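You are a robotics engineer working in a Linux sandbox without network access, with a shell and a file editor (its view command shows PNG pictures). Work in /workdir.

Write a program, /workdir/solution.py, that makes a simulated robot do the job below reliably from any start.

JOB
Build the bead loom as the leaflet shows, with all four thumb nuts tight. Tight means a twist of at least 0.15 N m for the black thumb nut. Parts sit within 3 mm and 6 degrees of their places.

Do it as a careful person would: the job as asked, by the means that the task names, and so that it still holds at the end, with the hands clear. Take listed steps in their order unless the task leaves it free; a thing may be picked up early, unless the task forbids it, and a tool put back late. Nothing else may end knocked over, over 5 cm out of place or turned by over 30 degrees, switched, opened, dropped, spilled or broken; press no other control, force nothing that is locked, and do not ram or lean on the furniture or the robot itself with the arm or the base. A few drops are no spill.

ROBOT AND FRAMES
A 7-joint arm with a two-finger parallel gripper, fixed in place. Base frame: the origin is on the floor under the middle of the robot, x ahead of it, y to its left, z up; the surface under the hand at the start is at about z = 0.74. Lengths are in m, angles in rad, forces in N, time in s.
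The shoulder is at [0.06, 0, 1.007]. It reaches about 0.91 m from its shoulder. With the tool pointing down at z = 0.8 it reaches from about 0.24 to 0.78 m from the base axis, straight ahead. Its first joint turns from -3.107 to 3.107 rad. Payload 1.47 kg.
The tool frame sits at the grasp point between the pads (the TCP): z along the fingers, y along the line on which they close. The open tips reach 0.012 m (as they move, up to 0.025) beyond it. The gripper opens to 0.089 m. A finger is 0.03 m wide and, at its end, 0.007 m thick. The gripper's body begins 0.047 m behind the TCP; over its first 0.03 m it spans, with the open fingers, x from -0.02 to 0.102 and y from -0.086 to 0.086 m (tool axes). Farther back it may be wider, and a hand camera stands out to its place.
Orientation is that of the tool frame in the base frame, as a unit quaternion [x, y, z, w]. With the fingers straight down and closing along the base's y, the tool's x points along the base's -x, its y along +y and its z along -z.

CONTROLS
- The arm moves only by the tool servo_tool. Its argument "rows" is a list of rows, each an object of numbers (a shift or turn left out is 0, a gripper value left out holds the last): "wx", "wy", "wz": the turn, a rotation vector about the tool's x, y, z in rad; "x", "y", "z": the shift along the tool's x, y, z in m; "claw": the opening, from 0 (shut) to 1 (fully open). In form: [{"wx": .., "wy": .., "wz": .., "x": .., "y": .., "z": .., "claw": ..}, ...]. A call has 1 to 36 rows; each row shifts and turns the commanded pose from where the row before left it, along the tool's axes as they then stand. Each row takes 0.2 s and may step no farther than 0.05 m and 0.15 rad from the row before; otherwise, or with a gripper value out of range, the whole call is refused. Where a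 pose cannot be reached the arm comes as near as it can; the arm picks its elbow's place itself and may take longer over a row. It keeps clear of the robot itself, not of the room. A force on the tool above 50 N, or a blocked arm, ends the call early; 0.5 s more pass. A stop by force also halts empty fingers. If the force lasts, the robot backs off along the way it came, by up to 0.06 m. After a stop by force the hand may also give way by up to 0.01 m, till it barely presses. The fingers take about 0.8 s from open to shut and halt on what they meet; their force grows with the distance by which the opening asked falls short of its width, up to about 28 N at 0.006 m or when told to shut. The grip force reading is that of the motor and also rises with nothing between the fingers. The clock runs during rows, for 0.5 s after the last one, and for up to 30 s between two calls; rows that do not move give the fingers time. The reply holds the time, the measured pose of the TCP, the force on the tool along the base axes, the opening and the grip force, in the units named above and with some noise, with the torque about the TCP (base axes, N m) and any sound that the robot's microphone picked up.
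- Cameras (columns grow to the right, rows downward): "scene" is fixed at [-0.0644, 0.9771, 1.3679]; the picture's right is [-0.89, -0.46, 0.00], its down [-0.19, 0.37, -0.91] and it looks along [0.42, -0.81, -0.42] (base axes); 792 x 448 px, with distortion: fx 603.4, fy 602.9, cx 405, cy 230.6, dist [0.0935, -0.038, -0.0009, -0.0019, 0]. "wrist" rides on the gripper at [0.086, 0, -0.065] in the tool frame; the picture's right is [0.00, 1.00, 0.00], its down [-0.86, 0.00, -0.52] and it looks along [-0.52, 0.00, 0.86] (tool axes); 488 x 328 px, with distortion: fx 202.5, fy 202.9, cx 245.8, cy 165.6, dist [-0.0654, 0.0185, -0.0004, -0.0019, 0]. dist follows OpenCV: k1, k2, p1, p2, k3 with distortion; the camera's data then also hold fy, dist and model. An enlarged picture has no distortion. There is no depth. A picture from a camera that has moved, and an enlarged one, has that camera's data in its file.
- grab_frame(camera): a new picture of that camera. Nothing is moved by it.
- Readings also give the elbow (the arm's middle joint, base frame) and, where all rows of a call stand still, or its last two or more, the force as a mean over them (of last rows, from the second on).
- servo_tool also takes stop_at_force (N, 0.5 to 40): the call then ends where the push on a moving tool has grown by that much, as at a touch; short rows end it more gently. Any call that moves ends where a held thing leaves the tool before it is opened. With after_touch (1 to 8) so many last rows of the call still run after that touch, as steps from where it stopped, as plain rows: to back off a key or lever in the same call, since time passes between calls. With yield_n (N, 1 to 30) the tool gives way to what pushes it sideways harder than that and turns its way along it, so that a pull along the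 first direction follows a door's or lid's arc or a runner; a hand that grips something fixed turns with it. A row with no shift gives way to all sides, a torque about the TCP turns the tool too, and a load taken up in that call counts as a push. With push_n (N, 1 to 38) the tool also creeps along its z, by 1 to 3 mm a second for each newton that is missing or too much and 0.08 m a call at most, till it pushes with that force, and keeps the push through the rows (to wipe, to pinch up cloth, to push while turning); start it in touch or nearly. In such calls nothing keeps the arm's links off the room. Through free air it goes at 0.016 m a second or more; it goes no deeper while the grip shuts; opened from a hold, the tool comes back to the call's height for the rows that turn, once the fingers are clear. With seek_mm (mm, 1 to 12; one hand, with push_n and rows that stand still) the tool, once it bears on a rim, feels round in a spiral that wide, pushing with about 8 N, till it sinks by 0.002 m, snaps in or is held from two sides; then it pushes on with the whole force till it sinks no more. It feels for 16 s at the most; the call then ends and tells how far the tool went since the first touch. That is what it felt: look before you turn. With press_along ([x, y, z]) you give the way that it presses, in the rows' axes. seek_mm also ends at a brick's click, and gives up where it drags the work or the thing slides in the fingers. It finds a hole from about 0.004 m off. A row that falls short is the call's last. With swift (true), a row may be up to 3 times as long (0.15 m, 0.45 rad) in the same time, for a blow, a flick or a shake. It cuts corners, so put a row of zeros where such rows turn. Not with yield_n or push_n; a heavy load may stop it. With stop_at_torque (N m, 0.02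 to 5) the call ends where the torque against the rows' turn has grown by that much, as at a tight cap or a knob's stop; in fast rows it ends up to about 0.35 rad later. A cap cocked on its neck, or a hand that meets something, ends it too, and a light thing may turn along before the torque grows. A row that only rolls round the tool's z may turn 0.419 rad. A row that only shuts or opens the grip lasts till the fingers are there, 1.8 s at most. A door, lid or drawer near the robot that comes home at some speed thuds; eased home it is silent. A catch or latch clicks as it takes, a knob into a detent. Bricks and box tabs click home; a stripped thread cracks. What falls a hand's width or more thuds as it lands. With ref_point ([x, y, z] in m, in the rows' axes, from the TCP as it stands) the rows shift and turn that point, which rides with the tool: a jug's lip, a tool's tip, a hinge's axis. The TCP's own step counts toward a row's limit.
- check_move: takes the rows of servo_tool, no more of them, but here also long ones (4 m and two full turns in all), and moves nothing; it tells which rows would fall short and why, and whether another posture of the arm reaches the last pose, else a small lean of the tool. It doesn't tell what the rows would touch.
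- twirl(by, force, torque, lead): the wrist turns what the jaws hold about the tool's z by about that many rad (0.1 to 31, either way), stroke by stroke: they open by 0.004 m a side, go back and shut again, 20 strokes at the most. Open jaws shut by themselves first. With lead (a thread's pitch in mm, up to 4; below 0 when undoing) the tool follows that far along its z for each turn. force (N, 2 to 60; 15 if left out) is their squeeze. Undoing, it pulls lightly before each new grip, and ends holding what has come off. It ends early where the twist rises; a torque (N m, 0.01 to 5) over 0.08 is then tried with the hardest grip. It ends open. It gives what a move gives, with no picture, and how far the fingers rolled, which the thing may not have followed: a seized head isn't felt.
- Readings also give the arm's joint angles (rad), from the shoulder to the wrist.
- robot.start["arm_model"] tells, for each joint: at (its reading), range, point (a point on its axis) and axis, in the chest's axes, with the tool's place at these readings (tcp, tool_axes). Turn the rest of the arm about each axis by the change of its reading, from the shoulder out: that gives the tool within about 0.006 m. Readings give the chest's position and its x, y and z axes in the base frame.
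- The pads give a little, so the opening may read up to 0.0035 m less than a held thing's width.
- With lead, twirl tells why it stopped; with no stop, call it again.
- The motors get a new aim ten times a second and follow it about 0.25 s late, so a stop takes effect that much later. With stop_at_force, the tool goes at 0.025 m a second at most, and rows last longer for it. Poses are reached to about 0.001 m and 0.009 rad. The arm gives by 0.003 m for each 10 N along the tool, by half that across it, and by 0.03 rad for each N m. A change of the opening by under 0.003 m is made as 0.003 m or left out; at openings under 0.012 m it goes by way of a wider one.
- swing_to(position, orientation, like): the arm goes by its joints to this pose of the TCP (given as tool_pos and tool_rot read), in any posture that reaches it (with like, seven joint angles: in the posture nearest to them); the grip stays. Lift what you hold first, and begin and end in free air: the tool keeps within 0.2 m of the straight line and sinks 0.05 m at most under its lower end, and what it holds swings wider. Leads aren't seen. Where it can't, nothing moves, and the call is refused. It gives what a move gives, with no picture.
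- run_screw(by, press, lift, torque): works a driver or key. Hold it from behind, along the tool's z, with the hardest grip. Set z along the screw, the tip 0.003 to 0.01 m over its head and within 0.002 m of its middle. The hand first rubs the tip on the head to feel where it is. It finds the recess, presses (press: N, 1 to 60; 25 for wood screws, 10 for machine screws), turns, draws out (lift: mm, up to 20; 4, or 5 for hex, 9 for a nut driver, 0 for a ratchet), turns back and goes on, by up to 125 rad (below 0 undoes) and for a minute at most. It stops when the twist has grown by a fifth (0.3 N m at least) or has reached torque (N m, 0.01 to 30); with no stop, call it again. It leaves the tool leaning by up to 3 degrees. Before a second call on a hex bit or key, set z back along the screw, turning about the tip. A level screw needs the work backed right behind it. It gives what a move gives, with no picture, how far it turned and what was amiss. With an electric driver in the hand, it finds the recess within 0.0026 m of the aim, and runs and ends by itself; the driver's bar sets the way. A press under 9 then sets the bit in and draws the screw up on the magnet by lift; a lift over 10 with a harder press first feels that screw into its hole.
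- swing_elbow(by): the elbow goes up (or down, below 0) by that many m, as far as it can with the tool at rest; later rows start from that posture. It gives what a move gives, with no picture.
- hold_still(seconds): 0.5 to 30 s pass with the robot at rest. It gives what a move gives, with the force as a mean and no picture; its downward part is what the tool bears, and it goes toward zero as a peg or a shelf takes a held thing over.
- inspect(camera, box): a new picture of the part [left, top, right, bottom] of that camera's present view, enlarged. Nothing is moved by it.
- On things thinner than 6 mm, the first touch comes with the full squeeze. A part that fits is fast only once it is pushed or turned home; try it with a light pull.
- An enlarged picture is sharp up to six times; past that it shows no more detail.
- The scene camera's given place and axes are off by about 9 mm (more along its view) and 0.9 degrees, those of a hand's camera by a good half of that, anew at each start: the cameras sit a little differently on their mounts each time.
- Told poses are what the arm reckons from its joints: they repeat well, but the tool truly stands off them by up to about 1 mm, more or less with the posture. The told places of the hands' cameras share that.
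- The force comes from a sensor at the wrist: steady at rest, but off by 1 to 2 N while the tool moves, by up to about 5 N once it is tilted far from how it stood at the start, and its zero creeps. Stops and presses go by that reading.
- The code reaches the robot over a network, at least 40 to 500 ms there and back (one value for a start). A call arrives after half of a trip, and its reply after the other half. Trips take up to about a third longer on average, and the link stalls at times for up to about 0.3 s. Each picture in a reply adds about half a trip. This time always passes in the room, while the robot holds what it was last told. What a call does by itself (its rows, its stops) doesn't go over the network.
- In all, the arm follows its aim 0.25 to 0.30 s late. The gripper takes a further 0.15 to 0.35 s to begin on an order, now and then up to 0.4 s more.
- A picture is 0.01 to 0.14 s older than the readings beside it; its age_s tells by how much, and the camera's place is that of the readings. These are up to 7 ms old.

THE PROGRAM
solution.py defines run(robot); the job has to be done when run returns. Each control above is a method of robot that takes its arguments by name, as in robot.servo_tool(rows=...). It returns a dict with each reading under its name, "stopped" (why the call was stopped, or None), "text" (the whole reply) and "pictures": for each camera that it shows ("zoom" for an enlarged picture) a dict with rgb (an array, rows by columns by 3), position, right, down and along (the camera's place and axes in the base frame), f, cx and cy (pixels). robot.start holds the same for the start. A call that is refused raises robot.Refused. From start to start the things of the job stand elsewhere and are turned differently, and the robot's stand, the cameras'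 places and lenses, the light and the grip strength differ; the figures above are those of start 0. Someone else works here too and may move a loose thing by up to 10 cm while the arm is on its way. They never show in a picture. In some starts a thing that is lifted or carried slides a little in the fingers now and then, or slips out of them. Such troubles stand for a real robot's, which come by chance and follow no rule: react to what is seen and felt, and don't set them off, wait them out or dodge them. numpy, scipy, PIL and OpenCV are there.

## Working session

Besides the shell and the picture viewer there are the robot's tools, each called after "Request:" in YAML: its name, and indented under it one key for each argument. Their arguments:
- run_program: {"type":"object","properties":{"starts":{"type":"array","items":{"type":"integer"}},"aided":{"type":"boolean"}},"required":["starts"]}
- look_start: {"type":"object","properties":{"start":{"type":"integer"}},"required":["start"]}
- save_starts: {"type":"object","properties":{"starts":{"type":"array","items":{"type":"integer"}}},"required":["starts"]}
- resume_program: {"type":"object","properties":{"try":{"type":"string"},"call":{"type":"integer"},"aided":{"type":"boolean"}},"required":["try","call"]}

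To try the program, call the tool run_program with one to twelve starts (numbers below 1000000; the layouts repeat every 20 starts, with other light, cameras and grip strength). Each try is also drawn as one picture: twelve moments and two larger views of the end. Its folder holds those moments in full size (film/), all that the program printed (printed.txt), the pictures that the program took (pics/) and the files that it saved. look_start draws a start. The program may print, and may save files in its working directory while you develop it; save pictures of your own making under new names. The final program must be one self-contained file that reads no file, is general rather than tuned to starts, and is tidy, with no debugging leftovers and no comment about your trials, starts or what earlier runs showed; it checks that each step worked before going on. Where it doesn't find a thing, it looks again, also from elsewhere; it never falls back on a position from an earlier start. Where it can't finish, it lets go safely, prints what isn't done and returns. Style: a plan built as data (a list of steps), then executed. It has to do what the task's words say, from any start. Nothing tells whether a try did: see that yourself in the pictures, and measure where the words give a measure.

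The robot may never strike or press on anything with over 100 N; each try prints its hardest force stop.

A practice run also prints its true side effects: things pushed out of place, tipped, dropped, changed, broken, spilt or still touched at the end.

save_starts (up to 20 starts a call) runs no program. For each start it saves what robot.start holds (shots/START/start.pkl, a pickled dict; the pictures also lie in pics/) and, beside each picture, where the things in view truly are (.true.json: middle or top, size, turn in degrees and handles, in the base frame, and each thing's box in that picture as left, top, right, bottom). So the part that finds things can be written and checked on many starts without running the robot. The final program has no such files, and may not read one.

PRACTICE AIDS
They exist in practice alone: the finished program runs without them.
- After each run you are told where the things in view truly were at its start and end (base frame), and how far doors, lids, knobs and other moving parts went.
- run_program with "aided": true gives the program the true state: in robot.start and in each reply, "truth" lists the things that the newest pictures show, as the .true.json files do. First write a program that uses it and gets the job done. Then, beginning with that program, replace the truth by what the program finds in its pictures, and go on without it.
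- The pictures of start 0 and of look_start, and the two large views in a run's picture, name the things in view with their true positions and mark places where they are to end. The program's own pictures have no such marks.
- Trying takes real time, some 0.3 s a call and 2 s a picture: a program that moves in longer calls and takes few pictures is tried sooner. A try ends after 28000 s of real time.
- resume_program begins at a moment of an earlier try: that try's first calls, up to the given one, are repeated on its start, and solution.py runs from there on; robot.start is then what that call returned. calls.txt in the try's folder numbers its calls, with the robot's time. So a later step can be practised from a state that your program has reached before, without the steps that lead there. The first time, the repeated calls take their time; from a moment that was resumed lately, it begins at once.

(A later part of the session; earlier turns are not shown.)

```bash
cd /workdir; ls; wc -l src/*; ls runs | tail -20; cat build.sh
```

```text
build.sh
dev
pics
runs
shots
solution.py
src
start0
   70 src/a_geometry.py
  150 src/b_shapes.py
  184 src/b_things.py
  254 src/b_vision.py
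  152 src/c_arm.py
  256 src/d_plan.py
  342 src/e_scene.py
  195 src/f_work.py
  321 src/g_job.py
 1924 total
014_start58
014_start59
015_start60
015_start61
015_start62
015_start63
015_start64
015_start65
015_start66
015_start67
015_start68
015_start69
015_start70
015_start71
016_start72
016_start73
016_start74
016_start75
016_start76
016_start77
#!/bin/bash
# build.sh [dev|final] [extra files]
cd /workdir
SRC="src/a_geometry.py src/b_shapes.py src/b_vision.py src/b_things.py src/c_arm.py src/d_plan.py src/e_scene.py src/f_work.py src/g_job.py"
if [ "$1" = final ]; then cat $SRC | grep -v '#dev$' > solution.py; else shift; cat $SRC dev/hooks.py "$@" > solution.py; fi
python -c "compile(open('/workdir/solution.py').read(),'s','exec')" && wc -l solution.py
```

```bash
cd /workdir; cat src/g_job.py
```

```text
# ---------------------------------------------------------------- the job

TRIES = 14
SLACK = 2.5
HELD = (2 * MM, 1.5 * MM, 0.5 * MM, 0.006, 0.02, 0.006)
SLID = (4 * MM, 1.5 * MM, 4 * MM, 0.02, 0.2, 0.02)
SEATED = (0.8 * MM, 0.8 * MM, 0.6 * MM, 0.01, 0.01, 0.02)
ASKEW = (3 * MM, 3 * MM, 3 * MM, 0.05, 0.05, 0.05)


class Job(Worker):
    """Carries out the steps of the plan."""

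    def __init__(self, robot):
        super().__init__(robot)
        self.tight = set()

    # ------------------------------------------------------------ choosing

    def candidates(self, step):
        """The loose parts that suit the step, those on the bed and near its seat first."""
        scene, seat = self.scene, self.scene.seat(step)[:3, 3]
        parts = sorted(scene.loose(step.kind), key=lambda part: (part not in scene.strays(), norm(part.middle - seat)))
        if step.kind is REEL and len(parts) > 1:
            return [max(parts, key=lambda part: part.redness if step.red else -part.redness)]
        return parts

    def claim(self, step):
        """Counts a loose part as fitted if it sits on the step's seat; tells whether one does."""
        for part in self.candidates(step):
            aside, above, angle = misfit(part, self.scene.seat(step))
            if max(aside, abs(above)) < SLACK * MM and angle < 0.085 and (step in self.tight or not step.thread):
                note("  claim", np.array([aside / MM, above / MM, np.degrees(angle)]))  #dev
                part.step = step
                return True
        return False

    def choose(self, step):
        """The part to take next, its move or None, and whether that move ends on the step's seat."""
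        scene, parts = self.scene, self.candidates(step)
        for stray in scene.strays():
            move = stray.kind is not step.kind and self.planner.clear_away(stray, scene)
            if move:
                return stray, move, False
        for part in parts:
            move, final = self.planner.advance(part, scene.seat(step), scene)
            if move:
                return part, move, final
        return parts[0], None, False

    # ------------------------------------------------------------ taking and letting go

    def take(self, part, move):
        """Looks at the part once more and grips it."""
        arm, scene, grip = self.arm, self.scene, move.grip
        turn, planned = inv(part.pose) @ move.pick.pose, Thing(part.kind, part.pose)
        self.travel(move.pick.pose @ grip.pose, move.pick.opening)
        view = self.snap(part.skin, 2.6)
        score = scene.follow_part(part, [view]) if nearest_views([view], part.middle, 1) else 1.0
        note("  seen %.2f" % score, (part.middle - planned.middle) / MM, "polar", arm.polar(arm.pose)[3:], "joints", arm.joints)  #dev
        show("pick", [view], [part], scene.things())  #dev
        if score < LIKELY / 2:
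            scene.parts.remove(part)
            raise Mishap(f"the {part.kind.name} is not where it was", part.middle)
        tool = part.pose @ turn @ grip.pose
        moved = norm(part.middle - planned.middle) > 4 * MM or norm(rotvec(inv(planned.pose) @ part.pose)) > 0.45
        if moved or clearance(hand_shape(move.pick.opening), tool, scene.things(part)) < 0:
            raise Mishap(f"the {part.kind.name} has moved")
        self.go([shifted(tool, (arm.aim[2, 3] - tool[2, 3] - 4 * MM) * Z)], trust=1.0)
        if self.lower(tool) and arm.pose[2, 3] > tool[2, 3] + 2 * MM:
            raise Mishap(f"the hand met something on its way to the {part.kind.name}", part.middle)
        arm.grip(0)
        error = inv(tool) @ arm.pose
        note("  grip", arm.opening / MM, "error", error[:3, 3] / MM, arm.reply["contact_force"])  #dev
        self.load, self.width = part, grip.width
        self.hold = inv(grip.pose @ pose(error[:3, 3] * (1, 0, 1), rotvec(error) * Y))
        self.check_load()

    def release(self, opening):
        self.load = None
        self.arm.grip(opening)
        self.arm.aim = self.arm.pose
        self.rise()

    def set_down(self, move):
        """Brings the held part to a free place and lets it go where it touches."""
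        part, place = self.load, move.place.pose
        self.travel(place @ inv(self.hold))
        self.sight_load(self.snap(part.skin, 2.3))
        self.go([shifted(place @ inv(self.hold), 0.012 * Z)], step=0.005, stop_at_force=8)
        self.lower(shifted(place @ inv(self.hold), -6 * MM * Z), [6 * MM], force=3.0)
        note("  set down", (part.pose - place)[:3, 3] / MM)  #dev
        self.release(move.place.opening)
        self.find_anew(part)

    def dislodge(self, part):
        """Draws a part that cannot be gripped a little way into the open."""
        ends = self.planner.tug(part, self.scene.things(part))
        note("  tug", ends and (ends[1] - ends[0])[:3, 3], ends and self.arm.polar(ends[0]))  #dev
        if ends:
            self.travel(ends[0], 0.0)
            self.go([shifted(ends[0], 0.02 * Z)], step=0.005, trust=1.0, stop_at_force=4)
            self.lower(shifted(ends[0], -2 * MM * Z), [2 * MM], force=3.0)
            self.arm.drag((ends[1] - ends[0])[:3, 3])
            self.rise()
        self.find_anew(part)

    # ------------------------------------------------------------ fitting

    def sight_load(self, view):
        """Measures how the part sits in the fingers: about as it was taken, or else slid and swung."""
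        part, tool = self.load, self.arm.pose
        pads = tool @ pose((tip_reach(self.width) - 6 * MM) * Z)
        T, share = fit(part.shape, part.pose, [view], HELD, pivot=pads)
        slides = [pads @ pose((x, 0, z), swing * Y) @ inv(pads) @ part.pose
                  for swing in (0, -0.15, 0.15, -0.35, 0.35) for z in (0, 5 * MM, 10 * MM) for x in (0, -4 * MM, 4 * MM)]
        slid, slid_share = best_fit(part.shape, slides, [view], SLID, pivot=pads, enough=0.78)
        note("  held %.2f" % share, (inv(tool) @ T - self.hold)[:3, 3] / MM, np.degrees(rotvec(inv(tool) @ T @ inv(self.hold))),  #dev
             "slid %.2f" % slid_share, (inv(tool) @ slid - self.hold)[:3, 3] / MM, np.degrees(rotvec(inv(tool) @ slid @ inv(self.hold))))  #dev
        if max(share, slid_share) > 0.4:
            part.pose = slid if slid_share > share + 0.06 else T
            self.hold = inv(tool) @ part.pose

    def sight(self, step):
        """Measures the held part and the bed under it in one picture; tells whether the bed was made out."""
        scene, part = self.scene, self.load
        seat = scene.seat(step)[:3, 3]
        view = self.snap(np.vstack([part.skin, seat + grid(0.02, 0.02)]), 2.3)
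        self.sight_load(view)
        tracked = scene.track_bed([view], seat)
        show("sight", [view], [part, scene.bed], scene.parts)  #dev
        return tracked

    def height(self, step, part=None):
        """How far the part, by default the held one, is above its seat, in mm."""
        return misfit(part or self.load, self.scene.seat(step))[1] / MM

    def bear_down(self, step, force):
        """Lowers the held part straight toward its seat until that takes this force."""
        below = 4 + force
        marks = (*step.rims, step.thread, self.height(step))
        self.lower(shifted(self.arm.aim, -(self.height(step) + below) * MM * Z), [(mark + below) * MM for mark in marks], force)
        note("  bear", force, "%.1f" % self.height(step), self.arm.reply["contact_force"], self.arm.reply["stopped"] is not None)  #dev

    def push_home(self, step):
        """Pushes the held part down, feeling round for its guide where it is stuck; tells whether it got in."""
        entered = (step.rims[-1] + step.thread) / 2
        self.bear_down(step, 4.0)
        for _ in range(3):
            if self.height(step) > step.thread + 1.2:
                self.bear_down(step, step.push)
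            stuck = self.height(step)
            if stuck < entered:
                break
            self.check_load(self.arm.seek())
            note("  seek %.1f" % self.height(step), self.arm.reply["stopped"], self.arm.reply["time_s"])  #dev
            self.bear_down(step, 3.0)
            if self.height(step) > stuck - 1.5:
                break
        return -6 < self.height(step) < entered

    def insert(self, step, turn):
        """Brings the held part over its seat and down into it."""
        def goal(T):
            return self.scene.seat(step) @ T @ turn @ inv(self.hold)

        def above(height):
            return shifted(goal(np.eye(4)), height * MM * Z)

        for _ in range(3):
            self.travel(above(0))
            if not self.sight(step):
                self.find_bed()
                self.travel(above(0))
            self.go([above((self.arm.aim - above(2))[2, 3] / MM), above(step.rims[0] + 10)], step=0.005, stop_at_force=8)
            self.sight(step)
            first, *rest = [goal(T) for T in step.way_in] or [above(step.rims[0] + 6), above(step.rims[0] + 5)]
            self.go([first], trust=1.0)
            note("  above", self.arm.pose[:3, :3].T @ (self.arm.pose - first)[:3, 3] / MM)  #dev
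            self.check_load(self.arm.follow(rest, stop_at_force=15))
            note("  way in %.1f" % self.height(step), self.arm.reply["stopped"], self.arm.reply["contact_force"])  #dev
            if self.push_home(step):
                return
        raise Mishap(f"the {step.kind.name} does not go into its place")

    def tighten(self, step):
        """Runs the nut down; tells whether the twist asked for was reached."""
        part, arm = self.load, self.arm
        on_stud = pose(np.r_[part.middle[:2], part.middle[2] - part.shape.middle[2]])
        tool = self.planner.turning_pose(on_stud @ from_above(5.5) @ pose(-tip_reach(NUT_WIDTH) * Z), self.scene.leaflet)
        if norm((tool - arm.pose)[:3, 3]) > 4 * MM or norm(rotvec(inv(tool) @ arm.pose) * (1, 1, 0.1)) > 0.04:
            self.release(max(self.width, NUT_WIDTH) + 0.012)
            self.travel(tool)
            self.lower(tool)
            note("  regrip", (arm.pose - tool)[:3, 3] / MM)  #dev
            if arm.pose[2, 3] > tool[2, 3] + 3 * MM:
                return False
        self.load = None
        note("  twirl from", arm.joints)  #dev
        for _ in range(6):
            stopped = arm.screw(NUT_TORQUE) or ""
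            note("  twirl %.1f" % ((arm.pose - tool)[2, 3] / MM), stopped, self.arm.reply["time_s"], self.arm.reply["text"][-330:].replace("\n", " | "))  #dev
            if "torque" in stopped:
                self.tight.add(step)
            if "torque" in stopped or "nothing" in stopped:
                break
        return step in self.tight

    def seated(self, part, views):
        """Whether the views show the part on its seat."""
        others, seat = self.scene.around(part.middle, part), self.scene.seat(part.step)
        T, share = fit(part.shape, part.pose, views, SEATED, others, (5, 3, 2))
        raised = [shifted(part.pose, height * MM * Z) for height in (0, 4, 8)]
        free, free_share = best_fit(part.shape, raised, views, ASKEW, others, enough=1.0)
        aside, above, angle = misfit(Thing(part.kind, free), seat)
        note("  seated %.2f free %.2f" % (share, free_share), np.array([aside / MM, above / MM, np.degrees(angle)]))  #dev
        show("seated", views, [Thing(part.kind, T)], others)  #dev
        return share > 0.45 and (free_share < share + 0.1 or (np.hypot(aside, above) < 3 * MM and angle < 0.1))

    def fit_part(self, step, part, move):
        """Takes the part, fits it, and checks by feel and by sight that it is home."""
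        scene = self.scene
        turn = inv(scene.seat(step)) @ move.place.pose
        aside, above, angle = misfit(part, scene.seat(step))
        engaged = aside < 2 * MM and above < (step.rims[-1] - 1) * MM and angle < 0.08
        self.tight.discard(step)
        self.take(part, move)
        if not (engaged and self.push_home(step) and self.height(step) < step.thread + SLACK):
            self.insert(step, turn)
        home = self.tighten(step) if step.thread else self.height(step) < SLACK
        part.pose, part.step = scene.seat(step) @ turn, step
        self.release(max(move.place.opening, self.arm.opening))
        view = self.snap(np.vstack([part.skin, scene.seat(step)[:3, 3] + grid(0.02, 0.02)]), 2.3)
        scene.track_bed([view], scene.seat(step)[:3, 3])
        if not (home and self.seated(part, [view])):
            scene.parts.remove(part)
            raise Mishap(f"the {part.kind.name} may not be seated", part.middle)

    # ------------------------------------------------------------ the plan

    def free_hand(self):
        """Sets down what the hand holds, opens it and lifts it clear."""
        part = self.load
        if part is None:
            self.arm.grip(self.arm.opening + 6 * MM)
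            return self.rise()
        self.rise()
        for spot in self.scene.free_spots(part)[:1]:
            self.travel(shifted(self.arm.aim, (spot - part.middle) * (1, 1, 0)))
        self.lower(shifted(self.arm.aim, (TABLE - 5 * MM - part.skin[:, 2].min()) * Z))
        self.scene.parts.remove(part)
        self.release(self.width + 8 * MM)

    def recover(self, mishap):
        """Frees the hand after a mishap; returns the place that needs a look, if any."""
        part = self.load
        self.free_hand()
        if self.arm.tangled():
            note("  tangled", self.arm.joints)  #dev
            self.go_home()
        return part.middle if part else mishap.near

    def carry_out(self, step):
        note("==", step.name, self.arm.reply["time_s"])  #dev
        trouble = None
        for _ in range(TRIES):
            try:
                self.search(self.recover(trouble) if trouble else None)
                trouble = None
                if self.claim(step):
                    return
                part, move, final = self.choose(step)
                if move: note("  move", final, "rest", part.kind.rest_of(part.pose), part.kind.rest_of(move.place.pose), "cost %.1f %.1f %.1f" % (move.grip.cost, move.pick.cost, move.place.cost), "width", move.grip.width, move.pick.opening, move.place.opening)  #dev
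                if final:
                    return self.fit_part(step, part, move)
                if move:
                    self.take(part, move)
                    self.set_down(move)
                else:
                    self.dislodge(part)
            except Mishap as mishap:
                note("  MISHAP", mishap, mishap.near, self.arm.reply["time_s"])  #dev
                trouble = mishap
        raise Unfinished(f"{step.name}: {trouble or 'too many tries'}")

    def review(self):
        """Looks the loom over, and reopens the steps whose parts are not on their seats."""
        scene = self.scene
        views = [view for stop in self.bed_stops() for view in self.look_at(*stop)]
        scene.relocate_bed(views)
        uppermost = [part for part in scene.fitted() if part.kind not in (POST, PIN)]
        for part in [part for part in uppermost if not self.seated(part, nearest_views(views, part.middle, 3))]:
            note("review doubts", part.step.name)  #dev
            self.find_anew(part)
            self.claim(part.step)

    def build(self):
        self.survey()
        for _ in range(3):
            for step in self.scene.open_steps():
                self.carry_out(step)
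            note("== review", self.arm.reply["time_s"])  #dev
            with contextlib.suppress(Mishap):
                self.review()
            if not self.scene.open_steps():
                return


def run(robot):
    job = Job(robot)
    try:
        job.build()
    except (Mishap, Unfinished, robot.Refused) as reason:
        print("Stopped:", reason)
        with contextlib.suppress(Mishap, robot.Refused):
            job.free_hand()
    left = [step.name for step in job.scene.open_steps()]
    print("Not done: " + ", ".join(left) if left else "The loom is built.")
    note("END", job.arm.reply["time_s"], left)  #dev
```

```bash
cd /workdir; cat src/f_work.py
```

```text
# ---------------------------------------------------------------- moving and looking

BED_VIEWS = [(-0.06, -1.9, 0.25), (0.04, -1.3, 0.65), (0.0, 0.0, -0.25), (-0.04, 1.3, 0.65), (0.06, 1.9, 0.25)]
HOME_HEIGHT = 1.04
SEARCH_VIEWS = [(-1.3, 0.5), (0.0, 0.1), (1.3, 0.5)]
CLOSE_VIEWS = [(1.4, 0.6), (0.0, 0.4), (-1.4, 0.6)]


class Mishap(Exception):
    """Something went wrong that another try may mend; near is the place to look at."""

    def __init__(self, what, near=None):
        super().__init__(what)
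        self.near = near


class Unfinished(Exception):
    """The job cannot be finished."""


class Worker:
    """Moves the hand about above the table, keeps track of what it holds, and looks at things."""

    def __init__(self, robot):
        self.robot, self.arm, self.scene = robot, Arm(robot), Scene()
        self.planner = Planner(self.arm)
        self.lens = View(robot.start["pictures"]["wrist"])
        self.lens.camera = inv(self.arm.pose) @ self.lens.told
        self.load = self.hold = self.width = None

    def obstacles(self):
        return self.scene.things(self.load)

    def bulk(self, opening=0.0):
        """Points on the hand and on its load, in the tool's frame."""
        hand = hand_shape(round(max(self.arm.opening, opening), 3)).corners
        return np.vstack([hand, apply(self.hold, self.load.shape.skin)]) if self.load else hand

    def check_load(self, stopped=None):
        if self.load is None:
            return
        if abs(self.arm.opening - self.width + MM) > 3.5 * MM or "left the tool" in (stopped or ""):
            part, self.load = self.load, None
            self.scene.parts.remove(part)
            raise Mishap(f"the {part.kind.name} is not in the fingers", apply(self.arm.pose @ self.hold, part.shape.middle))
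        self.load.pose = self.arm.pose @ self.hold

    def go(self, path, **options):
        """Follows a path through free air."""
        stopped = self.arm.follow(path, **options)
        if stopped: note("  STOP", stopped, self.arm.pose[:3, 3], self.arm.joints, self.arm.opening, self.arm.reply["contact_force"])  #dev
        self.check_load(stopped)
        if stopped:
            raise Mishap(stopped, self.arm.pose[:3, 3])

    def rise(self):
        """Goes straight up until the hand and its load clear everything."""
        T = lifted(self.arm.aim, self.bulk(), safe_height(self.obstacles()))
        if T[2, 3] > self.arm.aim[2, 3] + 3 * MM:
            self.go([shifted(self.arm.aim, 3 * MM * Z), T], step=0.015)

    def travel(self, T, opening=None):
        """Goes to T, or to the place above it that clears everything, over all that stands on the table."""
        self.rise()
        things, bulk = self.obstacles(), self.bulk(opening or 0.0)
        hand = hand_shape(round(max(self.arm.opening, opening or 0.0), 3))
        end = lifted(T, bulk, safe_height(things))
        if not self.planner.reachable(end, 0):
            raise Mishap("the place is out of reach")
        path = self.planner.route(end, hand, bulk, things)
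        self.go(path, step=0.024 if self.load else 0.048, opening=opening)
        if self.load is None:
            self.arm.square_up()

    def go_home(self):
        """Swings the empty hand, from high up, to a place over the middle of the table."""
        arm = self.arm
        arm.follow([shifted(arm.aim, max(0.0, HOME_HEIGHT - arm.aim[2, 3]) * Z)], step=0.024)
        home = arm.from_polar([arm.bearing(self.scene.frame()[:3, 3]), 0.38, HOME_HEIGHT, 0, 0, 0])
        arm.swing(home, arm.posture(home))

    def lower(self, T, slow_at=(), force=4.0):
        """Goes down to T, in short rows near the given heights above it; tells whether it touched something."""
        heights = [self.arm.aim[2, 3] - T[2, 3]]
        while heights[-1] > 0:
            near = any(-3.5 * MM < heights[-1] - height < 7 * MM for height in slow_at)
            heights.append(max(0.0, heights[-1] - (1.5 if near else 5) * MM))
        stopped = self.arm.follow([shifted(T, height * Z) for height in heights], stop_at_force=force)
        self.check_load(stopped)
        return stopped is not None

    def snap(self, points=None, zoom=1.55):
        """A picture by the hand's camera: enlarged round these points, or of the part above the fingers."""
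        size = self.lens.size
        middle = size * (0.5, 0.0)
        if points is not None:
            pixels = self.lens.project(apply(inv(self.arm.pose), points))
            middle = (pixels.min(0) + pixels.max(0)) / 2
            zoom = np.clip(min(size / (np.ptp(pixels, axis=0) + 40)), 1, zoom)
        corner = np.clip(middle - size / zoom / 2, 0, size - size / zoom)
        reply = self.robot.inspect(camera="wrist", box=[*map(float, corner), *map(float, corner + size / zoom)])
        fingers = Thing(Kind("hand", hand_shape(round(self.arm.opening, 3), camera=False)), self.arm.pose)
        return View(reply["pictures"]["zoom"], self.scene.mount, self.scene.cast, [fingers])

    def overview(self):
        height, width = self.robot.start["pictures"]["scene"]["rgb"].shape[:2]
        return View(self.robot.inspect(camera="scene", box=[0, 0, width, height])["pictures"]["zoom"])

    def look_at(self, target, roll, slant, radius=None):
        """A list with a wide view of the target, or a close one of this radius; empty if the arm cannot get there."""
        T = self.planner.viewpoint(target, self.obstacles(), roll, slant, 0.22 if radius else 0.29, [self.bulk()])
        if T is None:
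            note("no viewpoint", target, roll, slant)  #dev
            return []
        self.travel(T, None if self.load else FULL_OPENING)
        return [self.snap(target + radius * np.vstack([np.eye(3), -np.eye(3)]), 2.6) if radius else self.snap()]

    def look_round(self, target, angles=SEARCH_VIEWS, radius=None):
        return [view for roll, slant in angles for view in self.look_at(target, roll, slant, radius)]

    def bed_stops(self):
        """Targets, rolls and slants for views of the bed from all round."""
        left = self.scene.frame()[:3, 1]
        return [(apply(self.scene.bed.pose, BED_TOP / 2 * Z) + shift * left, *angles) for shift, *angles in BED_VIEWS]

    def find_bed(self):
        if not self.scene.relocate_bed(self.look_round(self.scene.bed.middle)):
            raise Mishap("the bed cannot be made out")

    def tour(self, roll=0.0, slant=0.15):
        """Views of both trays, of the table between them and of the bed from all round."""
        away, left, _, middle = self.scene.frame()[:3].T
        first, second = sorted((tray.middle for tray in self.scene.trays), key=lambda point: -point @ left)
        half = [(first + 0.05 * away, roll, slant), (first - 0.06 * away, roll, slant),
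                (middle - 0.09 * away + 0.09 * left, roll, slant)]
        rest = [(middle - 0.09 * away - 0.09 * left, roll, slant), (second - 0.06 * away, roll, slant),
                (second + 0.05 * away, roll, slant)]
        return [view for stop in half + self.bed_stops() + rest for view in self.look_at(*stop)]

    def survey(self):
        """Finds the fixtures, calibrates the hand's camera on the bed, and finds the parts."""
        scene = self.scene
        for roll in (0.0, 0.6, -0.6):
            if not scene.sketch(self.overview()):
                continue
            self.go_home()
            views = self.tour(roll)
            if scene.calibrate(views):
                scene.find_laid_out(views)
                show("survey", views, scene.things(), scene.things())  #dev
                return
        raise Unfinished("the bed, the trays and the leaflet cannot be made out")

    def sweeps(self, near):
        """Sets of wide views with the area that they cover: round a place, if one is given, then everywhere."""
        area = self.scene.area(0.008, beyond=0.1)
        if near is not None:
            yield self.look_round(self.scene.on_floor(near)), area[np.linalg.norm((area - near)[:, :2], axis=1) < 0.22]
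        for angles in SEARCH_VIEWS:
            yield self.tour(*angles), area

    def check_suspects(self, kind, views, area, checked):
        """Looks closely at the places where the views seem to show a missing part, save those already checked."""
        scene = self.scene
        for score, suspect in scene.suspects(kind, views, area)[:6]:
            new = all(part.kind is not kind or norm(part.middle - suspect.middle) > 0.015 for _, part in checked)
            if new and score > LIKELY / 2 and kind in scene.lacking():
                close = self.look_round(suspect.middle, CLOSE_VIEWS, 1.2 * kind.shape.radius)
                close += nearest_views(views, suspect.middle, 3 - len(close))
                scene.track_bed(close, scene.on_floor(suspect.middle))
                checked.append(scene.identify(suspect, close))
                note("  suspect", kind.name, score, suspect.middle / MM, checked[-1][0])  #dev
                show("close", close, [checked[-1][1]], scene.things())  #dev
                scene.adopt(checked[-1:], LIKELY)

    def search(self, near=None):
        """Looks round a place where something went wrong, and on till every part is accounted for."""
        scene, checked = self.scene, []
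        for views, area in self.sweeps(near) if near is not None or scene.lacking() else ():
            scene.relocate_bed(views)
            scene.drop_missing(views)
            for kind in scene.lacking():
                self.check_suspects(kind, views, area, checked)
            show("search", views, scene.things(), scene.things())  #dev
            if not scene.lacking():
                return
        scene.adopt(checked, LIKELY / 2)
        if scene.lacking():
            raise Unfinished("not found: " + ", ".join(kind.name for kind in scene.lacking()))

    def find_anew(self, part):
        self.scene.parts.remove(part)
        self.search(part.middle)
```

```bash
cd /workdir; cat src/a_geometry.py src/b_shapes.py src/b_things.py
```

```text
"""Builds the bead loom: posts, rollers, thumb nuts, combs, pins and reels, as the leaflet orders them."""
import contextlib
import itertools
from dataclasses import dataclass, field
from functools import cache, cached_property

import cv2
import numpy as np
from scipy.spatial.transform import Rotation

MM = 1e-3
X, Y, Z = np.eye(3)


# ---------------------------------------------------------------- poses (4 x 4 matrices)

def pose(at=(0, 0, 0), turn=(0, 0, 0)):
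    """A pose from a position and a rotation vector or matrix."""
    T = np.eye(4)
    T[:3, :3] = turn if np.ndim(turn) == 2 else cv2.Rodrigues(np.asarray(turn, float))[0]
    T[:3, 3] = at
    return T


def flat(x, y, z, yaw=0.0):
    return pose((x, y, z), (0, 0, yaw))


def inv(T):
    return pose(-T[:3, :3].T @ T[:3, 3], T[:3, :3].T)


def apply(T, points):
    return np.asarray(points) @ T[:3, :3].T + T[:3, 3]


def shifted(T, by):
    return pose(T[:3, 3] + by, T[:3, :3])


def rotvec(T):
    return Rotation.from_matrix(T[:3, :3]).as_rotvec()


def yaw_of(T):
    return np.arctan2(T[1, 0], T[0, 0])


def wrap(angle):
    return (angle + np.pi) % (2 * np.pi) - np.pi


def unit(v):
    return v / (np.linalg.norm(v, axis=-1, keepdims=True) + 1e-12)


def norm(v):
    return float(np.linalg.norm(v))


def turn_between(a, b):
    """The shortest rotation vector that takes direction a to direction b."""
    axis = np.cross(a, b)
    return unit(axis) * np.arctan2(norm(axis), np.dot(a, b))


def grid(radius, step):
    """Level offsets on a square grid, the nearest first."""
    steps = np.arange(-round(radius / step), round(radius / step) + 1) * step
    return np.array(sorted(((x, y, 0) for x in steps for y in steps), key=lambda offset: np.hypot(*offset[:2])))


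# ---------------------------------------------------------------- shapes

def spaced(low, high, spacing):
    count = max(2, round((high - low) / spacing))
    return low + (np.arange(count) + 0.5) * (high - low) / count


def circle(radius, spacing):
    """Evenly spread directions round the z axis."""
    angles = spaced(0, 2 * np.pi, min(spacing / radius, 0.5))
    return np.c_[np.cos(angles), np.sin(angles), 0 * angles]


class Shape:
    """A union of solids in a thing's own frame, with its edges and skin. Given in mm, kept in m.

    blocks: (x0, x1, y0, y1, z0, z1); rods: (x, y, z0, z1, radius);
    coils: blocks that are wire wound round y and have no clear edges; holes: (x, y, z, radius) and
    slots: (x0, x1, y0, y1, z), which are mouths in level faces.
    """

    def __init__(self, blocks=(), rods=(), coils=(), holes=(), slots=(), spacing=2.5):
        self.blocks = np.reshape([*blocks, *coils], (-1, 3, 2)) * MM
        self.sharp, self.coils = np.split(self.blocks, [len(blocks)])
        self.rods = np.reshape(rods, (-1, 5)) * MM
        self.holes = np.reshape(holes, (-1, 4)) * MM
        self.slots = np.reshape(slots, (-1, 5)) * MM
        self.spacing = spacing * MM

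    def gap(self, points):
        """The signed distance of each point from the shape."""
        columns = np.ascontiguousarray(points.T)[:, None]
        low, high = self.blocks.T[..., None]
        x, y, z0, z1, radius = self.rods.T[..., None]
        beyond = np.maximum(low - columns, columns - high)
        past = np.array([np.hypot(columns[0] - x, columns[1] - y) - radius, np.maximum(z0 - columns[2], columns[2] - z1)])
        gaps = [np.sqrt((np.maximum(d, 0) ** 2).sum(0)) + np.minimum(d.max(0), 0) for d in (beyond, past)]
        return np.vstack(gaps).min(0)

    def hides(self, points, eye, margin=-0.15 * MM):
        """Which points have this shape, grown by margin, between them and the eye."""
        rays = eye - points
        rays[abs(rays) < 1e-9] = 1e-9
        hidden = np.zeros(len(points), bool)
        for low, high in self.blocks.transpose(0, 2, 1):
            a, b = (low - margin - points) / rays, (high + margin - points) / rays
            hidden |= np.minimum(np.maximum(a, b).min(1), 1) > np.maximum(np.minimum(a, b).max(1), 0)
        for x, y, z0, z1, radius in self.rods:
            offsets = points[:, :2] - (x, y)
            square, along = (rays[:, :2] ** 2).sum(1), (offsets * rays[:, :2]).sum(1)
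            chord = np.sqrt(np.maximum(along ** 2 - square * ((offsets ** 2).sum(1) - (radius + margin) ** 2), 0))
            a, b = (z0 - margin - points[:, 2]) / rays[:, 2], (z1 + margin - points[:, 2]) / rays[:, 2]
            enter = np.maximum((-along - chord) / square, np.minimum(a, b))
            leave = np.minimum((-along + chord) / square, np.maximum(a, b))
            hidden |= np.minimum(leave, 1) > np.maximum(enter, 0)
        return hidden

    def box_edges(self, box, axes):
        for axis in axes:
            others = [i for i in range(3) if i != axis]
            for corner in set(itertools.product(*box[others])):
                steps = spaced(*box[axis], self.spacing)
                points = np.zeros((len(steps), 3))
                points[:, axis], points[:, others] = steps, corner
                yield points, *(np.tile(np.eye(3)[i], (len(steps), 1)) for i in (axis, *others))

    def ring_edge(self, x, y, z, radius):
        out = circle(radius, self.spacing)
        return (x, y, z) + radius * out, np.cross(Z, out), out, np.tile(Z, (len(out), 1))

    @cached_property
    def edges(self):
        """Points on the outer creases and on the mouths, with their tangents."""
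        creases = [edge for box in self.sharp for edge in self.box_edges(box, range(3))]
        creases += [self.ring_edge(x, y, z, radius) for x, y, *ends, radius in self.rods for z in ends]
        points, tangents, a, b = map(np.vstack, zip(*creases))
        filled = sum(self.gap(points + 0.1 * MM * (i * a + j * b)) < 0 for i in (-1, 1) for j in (-1, 1))
        mouths = [self.ring_edge(*hole) for hole in self.holes]
        for *outline, z in self.slots:
            mouths += self.box_edges(np.reshape([*outline, z, z], (3, 2)), range(2))
        return (np.vstack([points[filled == 1], *(mouth[0] for mouth in mouths)]),
                np.vstack([tangents[filled == 1], *(mouth[1] for mouth in mouths)]))

    def outline(self, eye):
        """The edges and the rods' flanks that are seen from the eye."""
        points, tangents = [self.edges[0]], [self.edges[1]]
        for x, y, z0, z1, radius in self.rods:
            bearing = np.arctan2(eye[1] - y, eye[0] - x)
            half = np.arccos(min(1, radius / np.hypot(eye[0] - x, eye[1] - y)))
            heights = spaced(z0, z1, min(self.spacing, 2.5 * MM))[:, None]
            for angle in (bearing - half, bearing + half):
                points.append((x + radius * np.cos(angle), y + radius * np.sin(angle), 0) + heights * Z)
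                tangents.append(np.tile(Z, (len(heights), 1)))
        points, tangents = np.vstack(points), np.vstack(tangents)
        seen = ~self.hides(points, eye)
        return points[seen], tangents[seen]

    @cached_property
    def skin(self):
        """Points spread over the surface."""
        faces = []
        for box in self.blocks:
            steps = [np.linspace(*ends, len(spaced(*ends, 1.5 * self.spacing)) + 1) for ends in box]
            faces.append(np.stack(np.meshgrid(*steps), -1).reshape(-1, 3))
        for x, y, z0, z1, radius in self.rods:
            for r in np.arange(radius, 0, -1.5 * self.spacing):
                for z in np.linspace(z0, z1, len(spaced(z0, z1, 1.5 * self.spacing)) + 1):
                    faces.append((x, y, z) + r * circle(r, 1.5 * self.spacing))
        points = np.vstack(faces)
        return points[self.gap(points) > -1e-6]

    @cached_property
    def corners(self):
        return np.array([corner for box in self.blocks for corner in itertools.product(*box)])

    @cached_property
    def middle(self):
        return (self.skin.min(0) + self.skin.max(0)) / 2

    @cached_property
    def radius(self):
        return np.linalg.norm(self.skin - self.middle, axis=1).max()

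    @cached_property
    def core(self):
        """A few points inside the first solid."""
        x, y, z0, z1, radius = self.rods[0] if len(self.rods) else np.zeros(5)
        box = self.blocks[0] if len(self.blocks) else [(x - radius, x + radius), (y - radius, y + radius), (z0, z1)]
        return np.array(list(itertools.product(*(np.linspace(*ends, 5)[1:-1] for ends in box))))


def tip_reach(opening):
    """How far the fingertips stand beyond the TCP."""
    return np.sqrt(0.055 ** 2 - (opening / 2 - 0.009) ** 2) - 0.030


PALM = [(-45, 45, -60, 60, -300, -77), (-72, -45, -20, 20, -130, -85)]
CAMERA_HOUSING = [(45, 106, -18, 18, -120, -45)]


@cache
def hand_shape(opening, camera=True):
    """The fingers, their links, the palm and the camera's housing, in the tool's frame."""
    y, tip = opening / 2 / MM, tip_reach(opening) / MM
    finger = [(15, y, y + 7, tip - 42, tip), (9, y + 7, y + 14, tip - 42, tip - 9),
              (16, y, y + 26, tip - 50, tip - 33), (20, 0, y + 42, -80, tip - 48)]
    return Shape(blocks=[(-x, x, *sorted((side * y0, side * y1)), z0, z1)
                         for x, y0, y1, z0, z1 in finger for side in (-1, 1)] + PALM + CAMERA_HOUSING * camera)


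# ---------------------------------------------------------------- the things and the plan

TABLE = 0.74
FELT = 5 * MM
BED_TOP = 18 * MM
QUARTER = np.pi / 2
ENDS = (-1, 1)
CORNERS = [(end, side) for end in ENDS for side in ENDS]
SPINS = [flat(0, 0, 0, angle) for angle in np.arange(24) * np.pi / 12]


@dataclass(eq=False)
class Kind:
    """A sort of thing.

    hues: see View.hue. rests: how it can rest, from the handiest way to the worst, each as a turn and the yaw after
    which it looks the same. turns: the poses in which it is the same thing. pinches: frames (y along the jaws'
    travel) with the width there, in mm. bites: how far the fingertips may go past such a frame, in mm.
    berth: its place in a tray, if it has one. twins: the poses in which it is easily mistaken for itself.
    rights: the angles from which it falls back onto its foot when it is let go.
    """
    name: str
    shape: Shape
    hues: list = ()
    rests: list = field(default_factory=lambda: [(0 * X, np.pi)])
    turns: list = field(default_factory=lambda: [np.eye(4)])
    pinches: list = ()
    bites: tuple = ()
    berth: np.ndarray = None
    twins: list = ()
    rights: tuple = (0.0,)
    hue_spread: float = 0.13

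    @property
    def steady_rests(self):
        """The numbers of the rests in which it may be set down."""
        return range(self.berth is not None, len(self.rests) - len(self.shape.coils))

    def resting(self, turn):
        """Its pose when it rests on the origin, turned like this."""
        T = pose(turn=turn) @ pose(-self.shape.middle)
        return shifted(T, -apply(T, self.shape.skin)[:, 2].min() * Z)

    def rest_of(self, T):
        """The number of the rest that is nearest to this pose."""
        return int(np.argmax([max((T @ turn)[2, :3] @ pose(turn=rest)[2, :3] for turn in self.turns)
                              for rest, _ in self.rests]))

    def landings(self, rest, spot):
        """The poses in which it may be let go on the spot so that it comes to this rest."""
        tilts = self.rights if rest == 0 else (0.0,)
        return [pose(spot) @ spin @ self.resting(self.rests[rest][0] + tilt * X) for tilt in tilts for spin in SPINS[::2]]

    def stances(self, step, rest=0):
        """Its poses in one rest on the origin, turned in steps that move its ends by about one and a half steps."""
        turn, period = self.rests[rest]
        return [flat(0, 0, 0, yaw) @ self.resting(turn)
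                for yaw in np.linspace(0, period, int(period * self.shape.radius / (1.7 * step)) + 1, endpoint=False)]


def at_mm(x, y, z, yaw=0.0):
    return flat(x * MM, y * MM, z * MM, yaw)


def from_above(height, yaw=0.0, y=0):
    return at_mm(0, y, height, yaw) @ pose(turn=np.pi * X)


def end_to_end(length):
    """A pinch on both ends of a thing's z axis."""
    return pose(length / 2 * MM * Z, QUARTER * X), length


def with_flip(turns, height):
    return turns + [from_above(height) @ T for T in turns]


BED = Kind("bed", Shape(
    blocks=[(-170, 170, -70, 70, 0, 18)], rods=[(148 * end, 40 * side, 10, 66.5, 3) for end, side in CORNERS],
    holes=[(35 * end, 50, 18, 4.1) for end in ENDS],
    slots=[(95 * end - 4.25, 95 * end + 4.25, -45.25, 45.25, 18) for end in ENDS]
    + [(141 * end - 17.4, 141 * end + 17.4, 40 * side - 9.4, 40 * side + 9.4, 18) for end, side in CORNERS],
    spacing=4), [(0.38, -0.38)], hue_spread=0.2)
TRAY = Shape(blocks=[(-132.5, 132.5, -97.5, 97.5, 0, 5), (75, 105, -85, 85, 0, 17),
                     (6.5, 10.5, 20, 60, 0, 9), (29.5, 33.5, 20, 60, 0, 9)]
             + [(135 * end - 2.5, 135 * end + 2.5, -102.5, 102.5, 0, 16) for end in ENDS]
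             + [(-137.5, 137.5, 100 * side - 2.5, 100 * side + 2.5, 0, 16) for side in ENDS],
             holes=[(90, -60, 17, 4.3)], slots=[(-132.4, 132.4, -97.4, 97.4, 5), (85.7, 94.3, -20.3, 70.3, 17)],
             spacing=5)
TRAYS = [Kind("green tray", TRAY, [(-0.45, -0.45)], hue_spread=0.22), Kind("blue tray", TRAY, [(-0.15, 0.32)], hue_spread=0.22)]
LEAFLET = Kind("leaflet", Shape(blocks=[(0, 1, -210, 210, 0, 297)], spacing=10), [(0.08, -0.1)], hue_spread=0.18)

POST = Kind("post", Shape(blocks=[(-2.4, 17, -9, 9, 0, 45), (-17, -11.6, -9, 9, 0, 45), (-17, 17, -9, 9, 0, 28.6)],
                          holes=[(7, 0, z, 3.75) for z in (0, 45)], spacing=2), [(0.3, -0.26)],
            rests=[(QUARTER * turn, 2 * np.pi) for turn in (0 * X, Y, -Y, X, -X, 2 * X)],
            pinches=[(from_above(z, yaw), width) for z in (33, 12) for yaw, width in ((0, 18), (QUARTER, 34))]
            + [end_to_end(45)],
            bites=(12, 6, 0, -5), twins=with_flip(SPINS[::12], 45)[1:])
ROLLER = Kind("roller", Shape(rods=[(0, 0, -29.4, 29.4, 10.45), (0, 0, -51.5, 51.5, 3.95)], spacing=2), [(0.24, -0.38)],
              rests=[(QUARTER * Y, np.pi)], turns=with_flip(SPINS[:1], 0),
              pinches=[(pose(turn=QUARTER * Y), 20.9)], bites=(5, 2, 0))
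NUT = Kind("thumb nut", Shape(rods=[(0, 0, 0, 15, 12), (0, 0, 0, 3, 16), (0, 0, 0, 16, 11)],
                              holes=[(0, 0, z, 3.7) for z in (0, 16)], spacing=2), [(0.05, -0.06)],
           rests=[(0 * X, 0), (1.89 * Y, 2 * np.pi), (np.pi * X, 0)], turns=SPINS,
           pinches=[(from_above(10), 24), (from_above(2), 32), end_to_end(16)], bites=(5, 2, -1, -2, -2.7),
           twins=[from_above(16)], rights=(0.0, 0.3, 0.6))
COMB = Kind("comb", Shape(blocks=[(-3.9, 3.9, -44.9, 44.9, 0, 52.3)], coils=[(-2.5, 2.5, -43, 43, 52, 58)]),
            [(0.8, -0.17), (0.6, -0.12), (0.42, -0.08)], turns=SPINS[::12],
            rests=[(0 * X, np.pi), (QUARTER * X, 2 * np.pi), (QUARTER * Y, 2 * np.pi), (np.pi * X, np.pi)],
            pinches=[(from_above(46, QUARTER, y), 7.8) for y in (0, -20, 20, -35, 35)]
            + [(at_mm(0, y, 29) @ pose(turn=QUARTER * X), 58) for y in (0, -30, 30)],
            bites=(12, 8, 5, 2), berth=at_mm(90, 25, 7), twins=[from_above(52.3)])
PIN = Kind("pin", Shape(rods=[(0, 0, 1, 54, 4), (0, 0, 0, 55, 3)], spacing=2), [(0.26, -0.74)],
           rests=[(0 * X, 0), (QUARTER * Y, np.pi)], turns=with_flip(SPINS, 55),
           pinches=[(from_above(44), 8), end_to_end(55)], bites=(14, 8, 2.5, 0, -3), berth=at_mm(90, -60, 6.8))
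REEL = Kind("reel", Shape(rods=[(0, 0, 0, 30, 13), (0, 0, 0, 3, 15), (0, 0, 27, 30, 15)],
                          holes=[(0, 0, z, 4.65) for z in (0, 30)], spacing=2), [(0.22, -0.36), (0.09, -0.11), (1.05, -0.03), (0.8, -0.1)],
            rests=[(0 * X, 0), (QUARTER * Y, np.pi)], turns=with_flip(SPINS, 30),
            pinches=[(from_above(15), 30), (from_above(26), 30), end_to_end(30)], bites=(10, 5, 0), rights=(0.0, 0.3))


@dataclass(eq=False)
class Step:
    """One part to fit.

    seat: its pose on the bed. rims: the heights above the seat at which it meets a guide, and thread: the height
    from which it is screwed down, in mm. push: in N. red: a reel's colour. way_in: poses relative to the seat by
    which it enters, if it doesn't go straight down.
    """
    name: str
    kind: Kind
    seat: np.ndarray
    rims: tuple
    push: float = 8.0
    thread: float = 0.0
    red: bool = False
    way_in: list = ()


@dataclass(eq=False)
class Thing:
    """Something in the room; a part that has been fitted knows its step."""
    kind: Kind
    pose: np.ndarray
    step: Step = None
    redness: float = 0.0

    @property
    def shape(self):
        return self.kind.shape

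    @property
    def middle(self):
        return apply(self.pose, self.shape.middle)

    @property
    def skin(self):
        return apply(self.pose, self.shape.skin)


def corner_first(aside, short, height, tilt=0.06):
    """A comb's pose over its slot, with its low corner so far aside, short of the slot's end and above its floor."""
    return at_mm(aside, 45 - short, height) @ pose(turn=-tilt * X) @ at_mm(0, -45, 0)


INTO_SLOT = [corner_first(0, 2.5, 16), *(corner_first(1.1 * np.sin(1.5 * i), 2.5, 12 - 0.4 * i) for i in range(14)),
             *(corner_first(0, short, 6.5) for short in (2.5, 1, -0.5, -2, -2)),
             *(corner_first(0, -1.5, 6.5 - i / 2, 0.06 - 0.012 * i) for i in range(1, 6))]
KINDS = [POST, ROLLER, NUT, COMB, PIN, REEL]
NUT_WIDTH, NUT_TORQUE = 24 * MM, 0.25
PLAN = [
    *(Step(f"post {i}", POST, at_mm(141 * end, 40 * side, 12, np.pi * (end < 0)), (55, 6))
      for i, (end, side) in enumerate(CORNERS, 1)),
    *(Step(f"roller {i}", ROLLER, at_mm(134 * end, 0, 44.6, QUARTER) @ pose(turn=QUARTER * Y), (23, 16), push=5)
      for i, end in enumerate(ENDS, 1)),
    *(Step(f"thumb nut {i}", NUT, at_mm(148 * end, 40 * side, 57), (10,), push=6, thread=5.5)
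      for i, (end, side) in enumerate(CORNERS, 1)),
    *(Step(f"comb {i}", COMB, at_mm(95 * end, 0, 8), (10,), push=10, way_in=INTO_SLOT) for i, end in enumerate(ENDS, 1)),
    *(Step(f"pin {i}", PIN, at_mm(35 * end, 50, 6), (12,), push=10) for i, end in enumerate(ENDS, 1)),
    Step("red reel", REEL, at_mm(-35, 50, 18), (45,), push=5, red=True),
    Step("white reel", REEL, at_mm(35, 50, 18), (45,), push=5),
]
```

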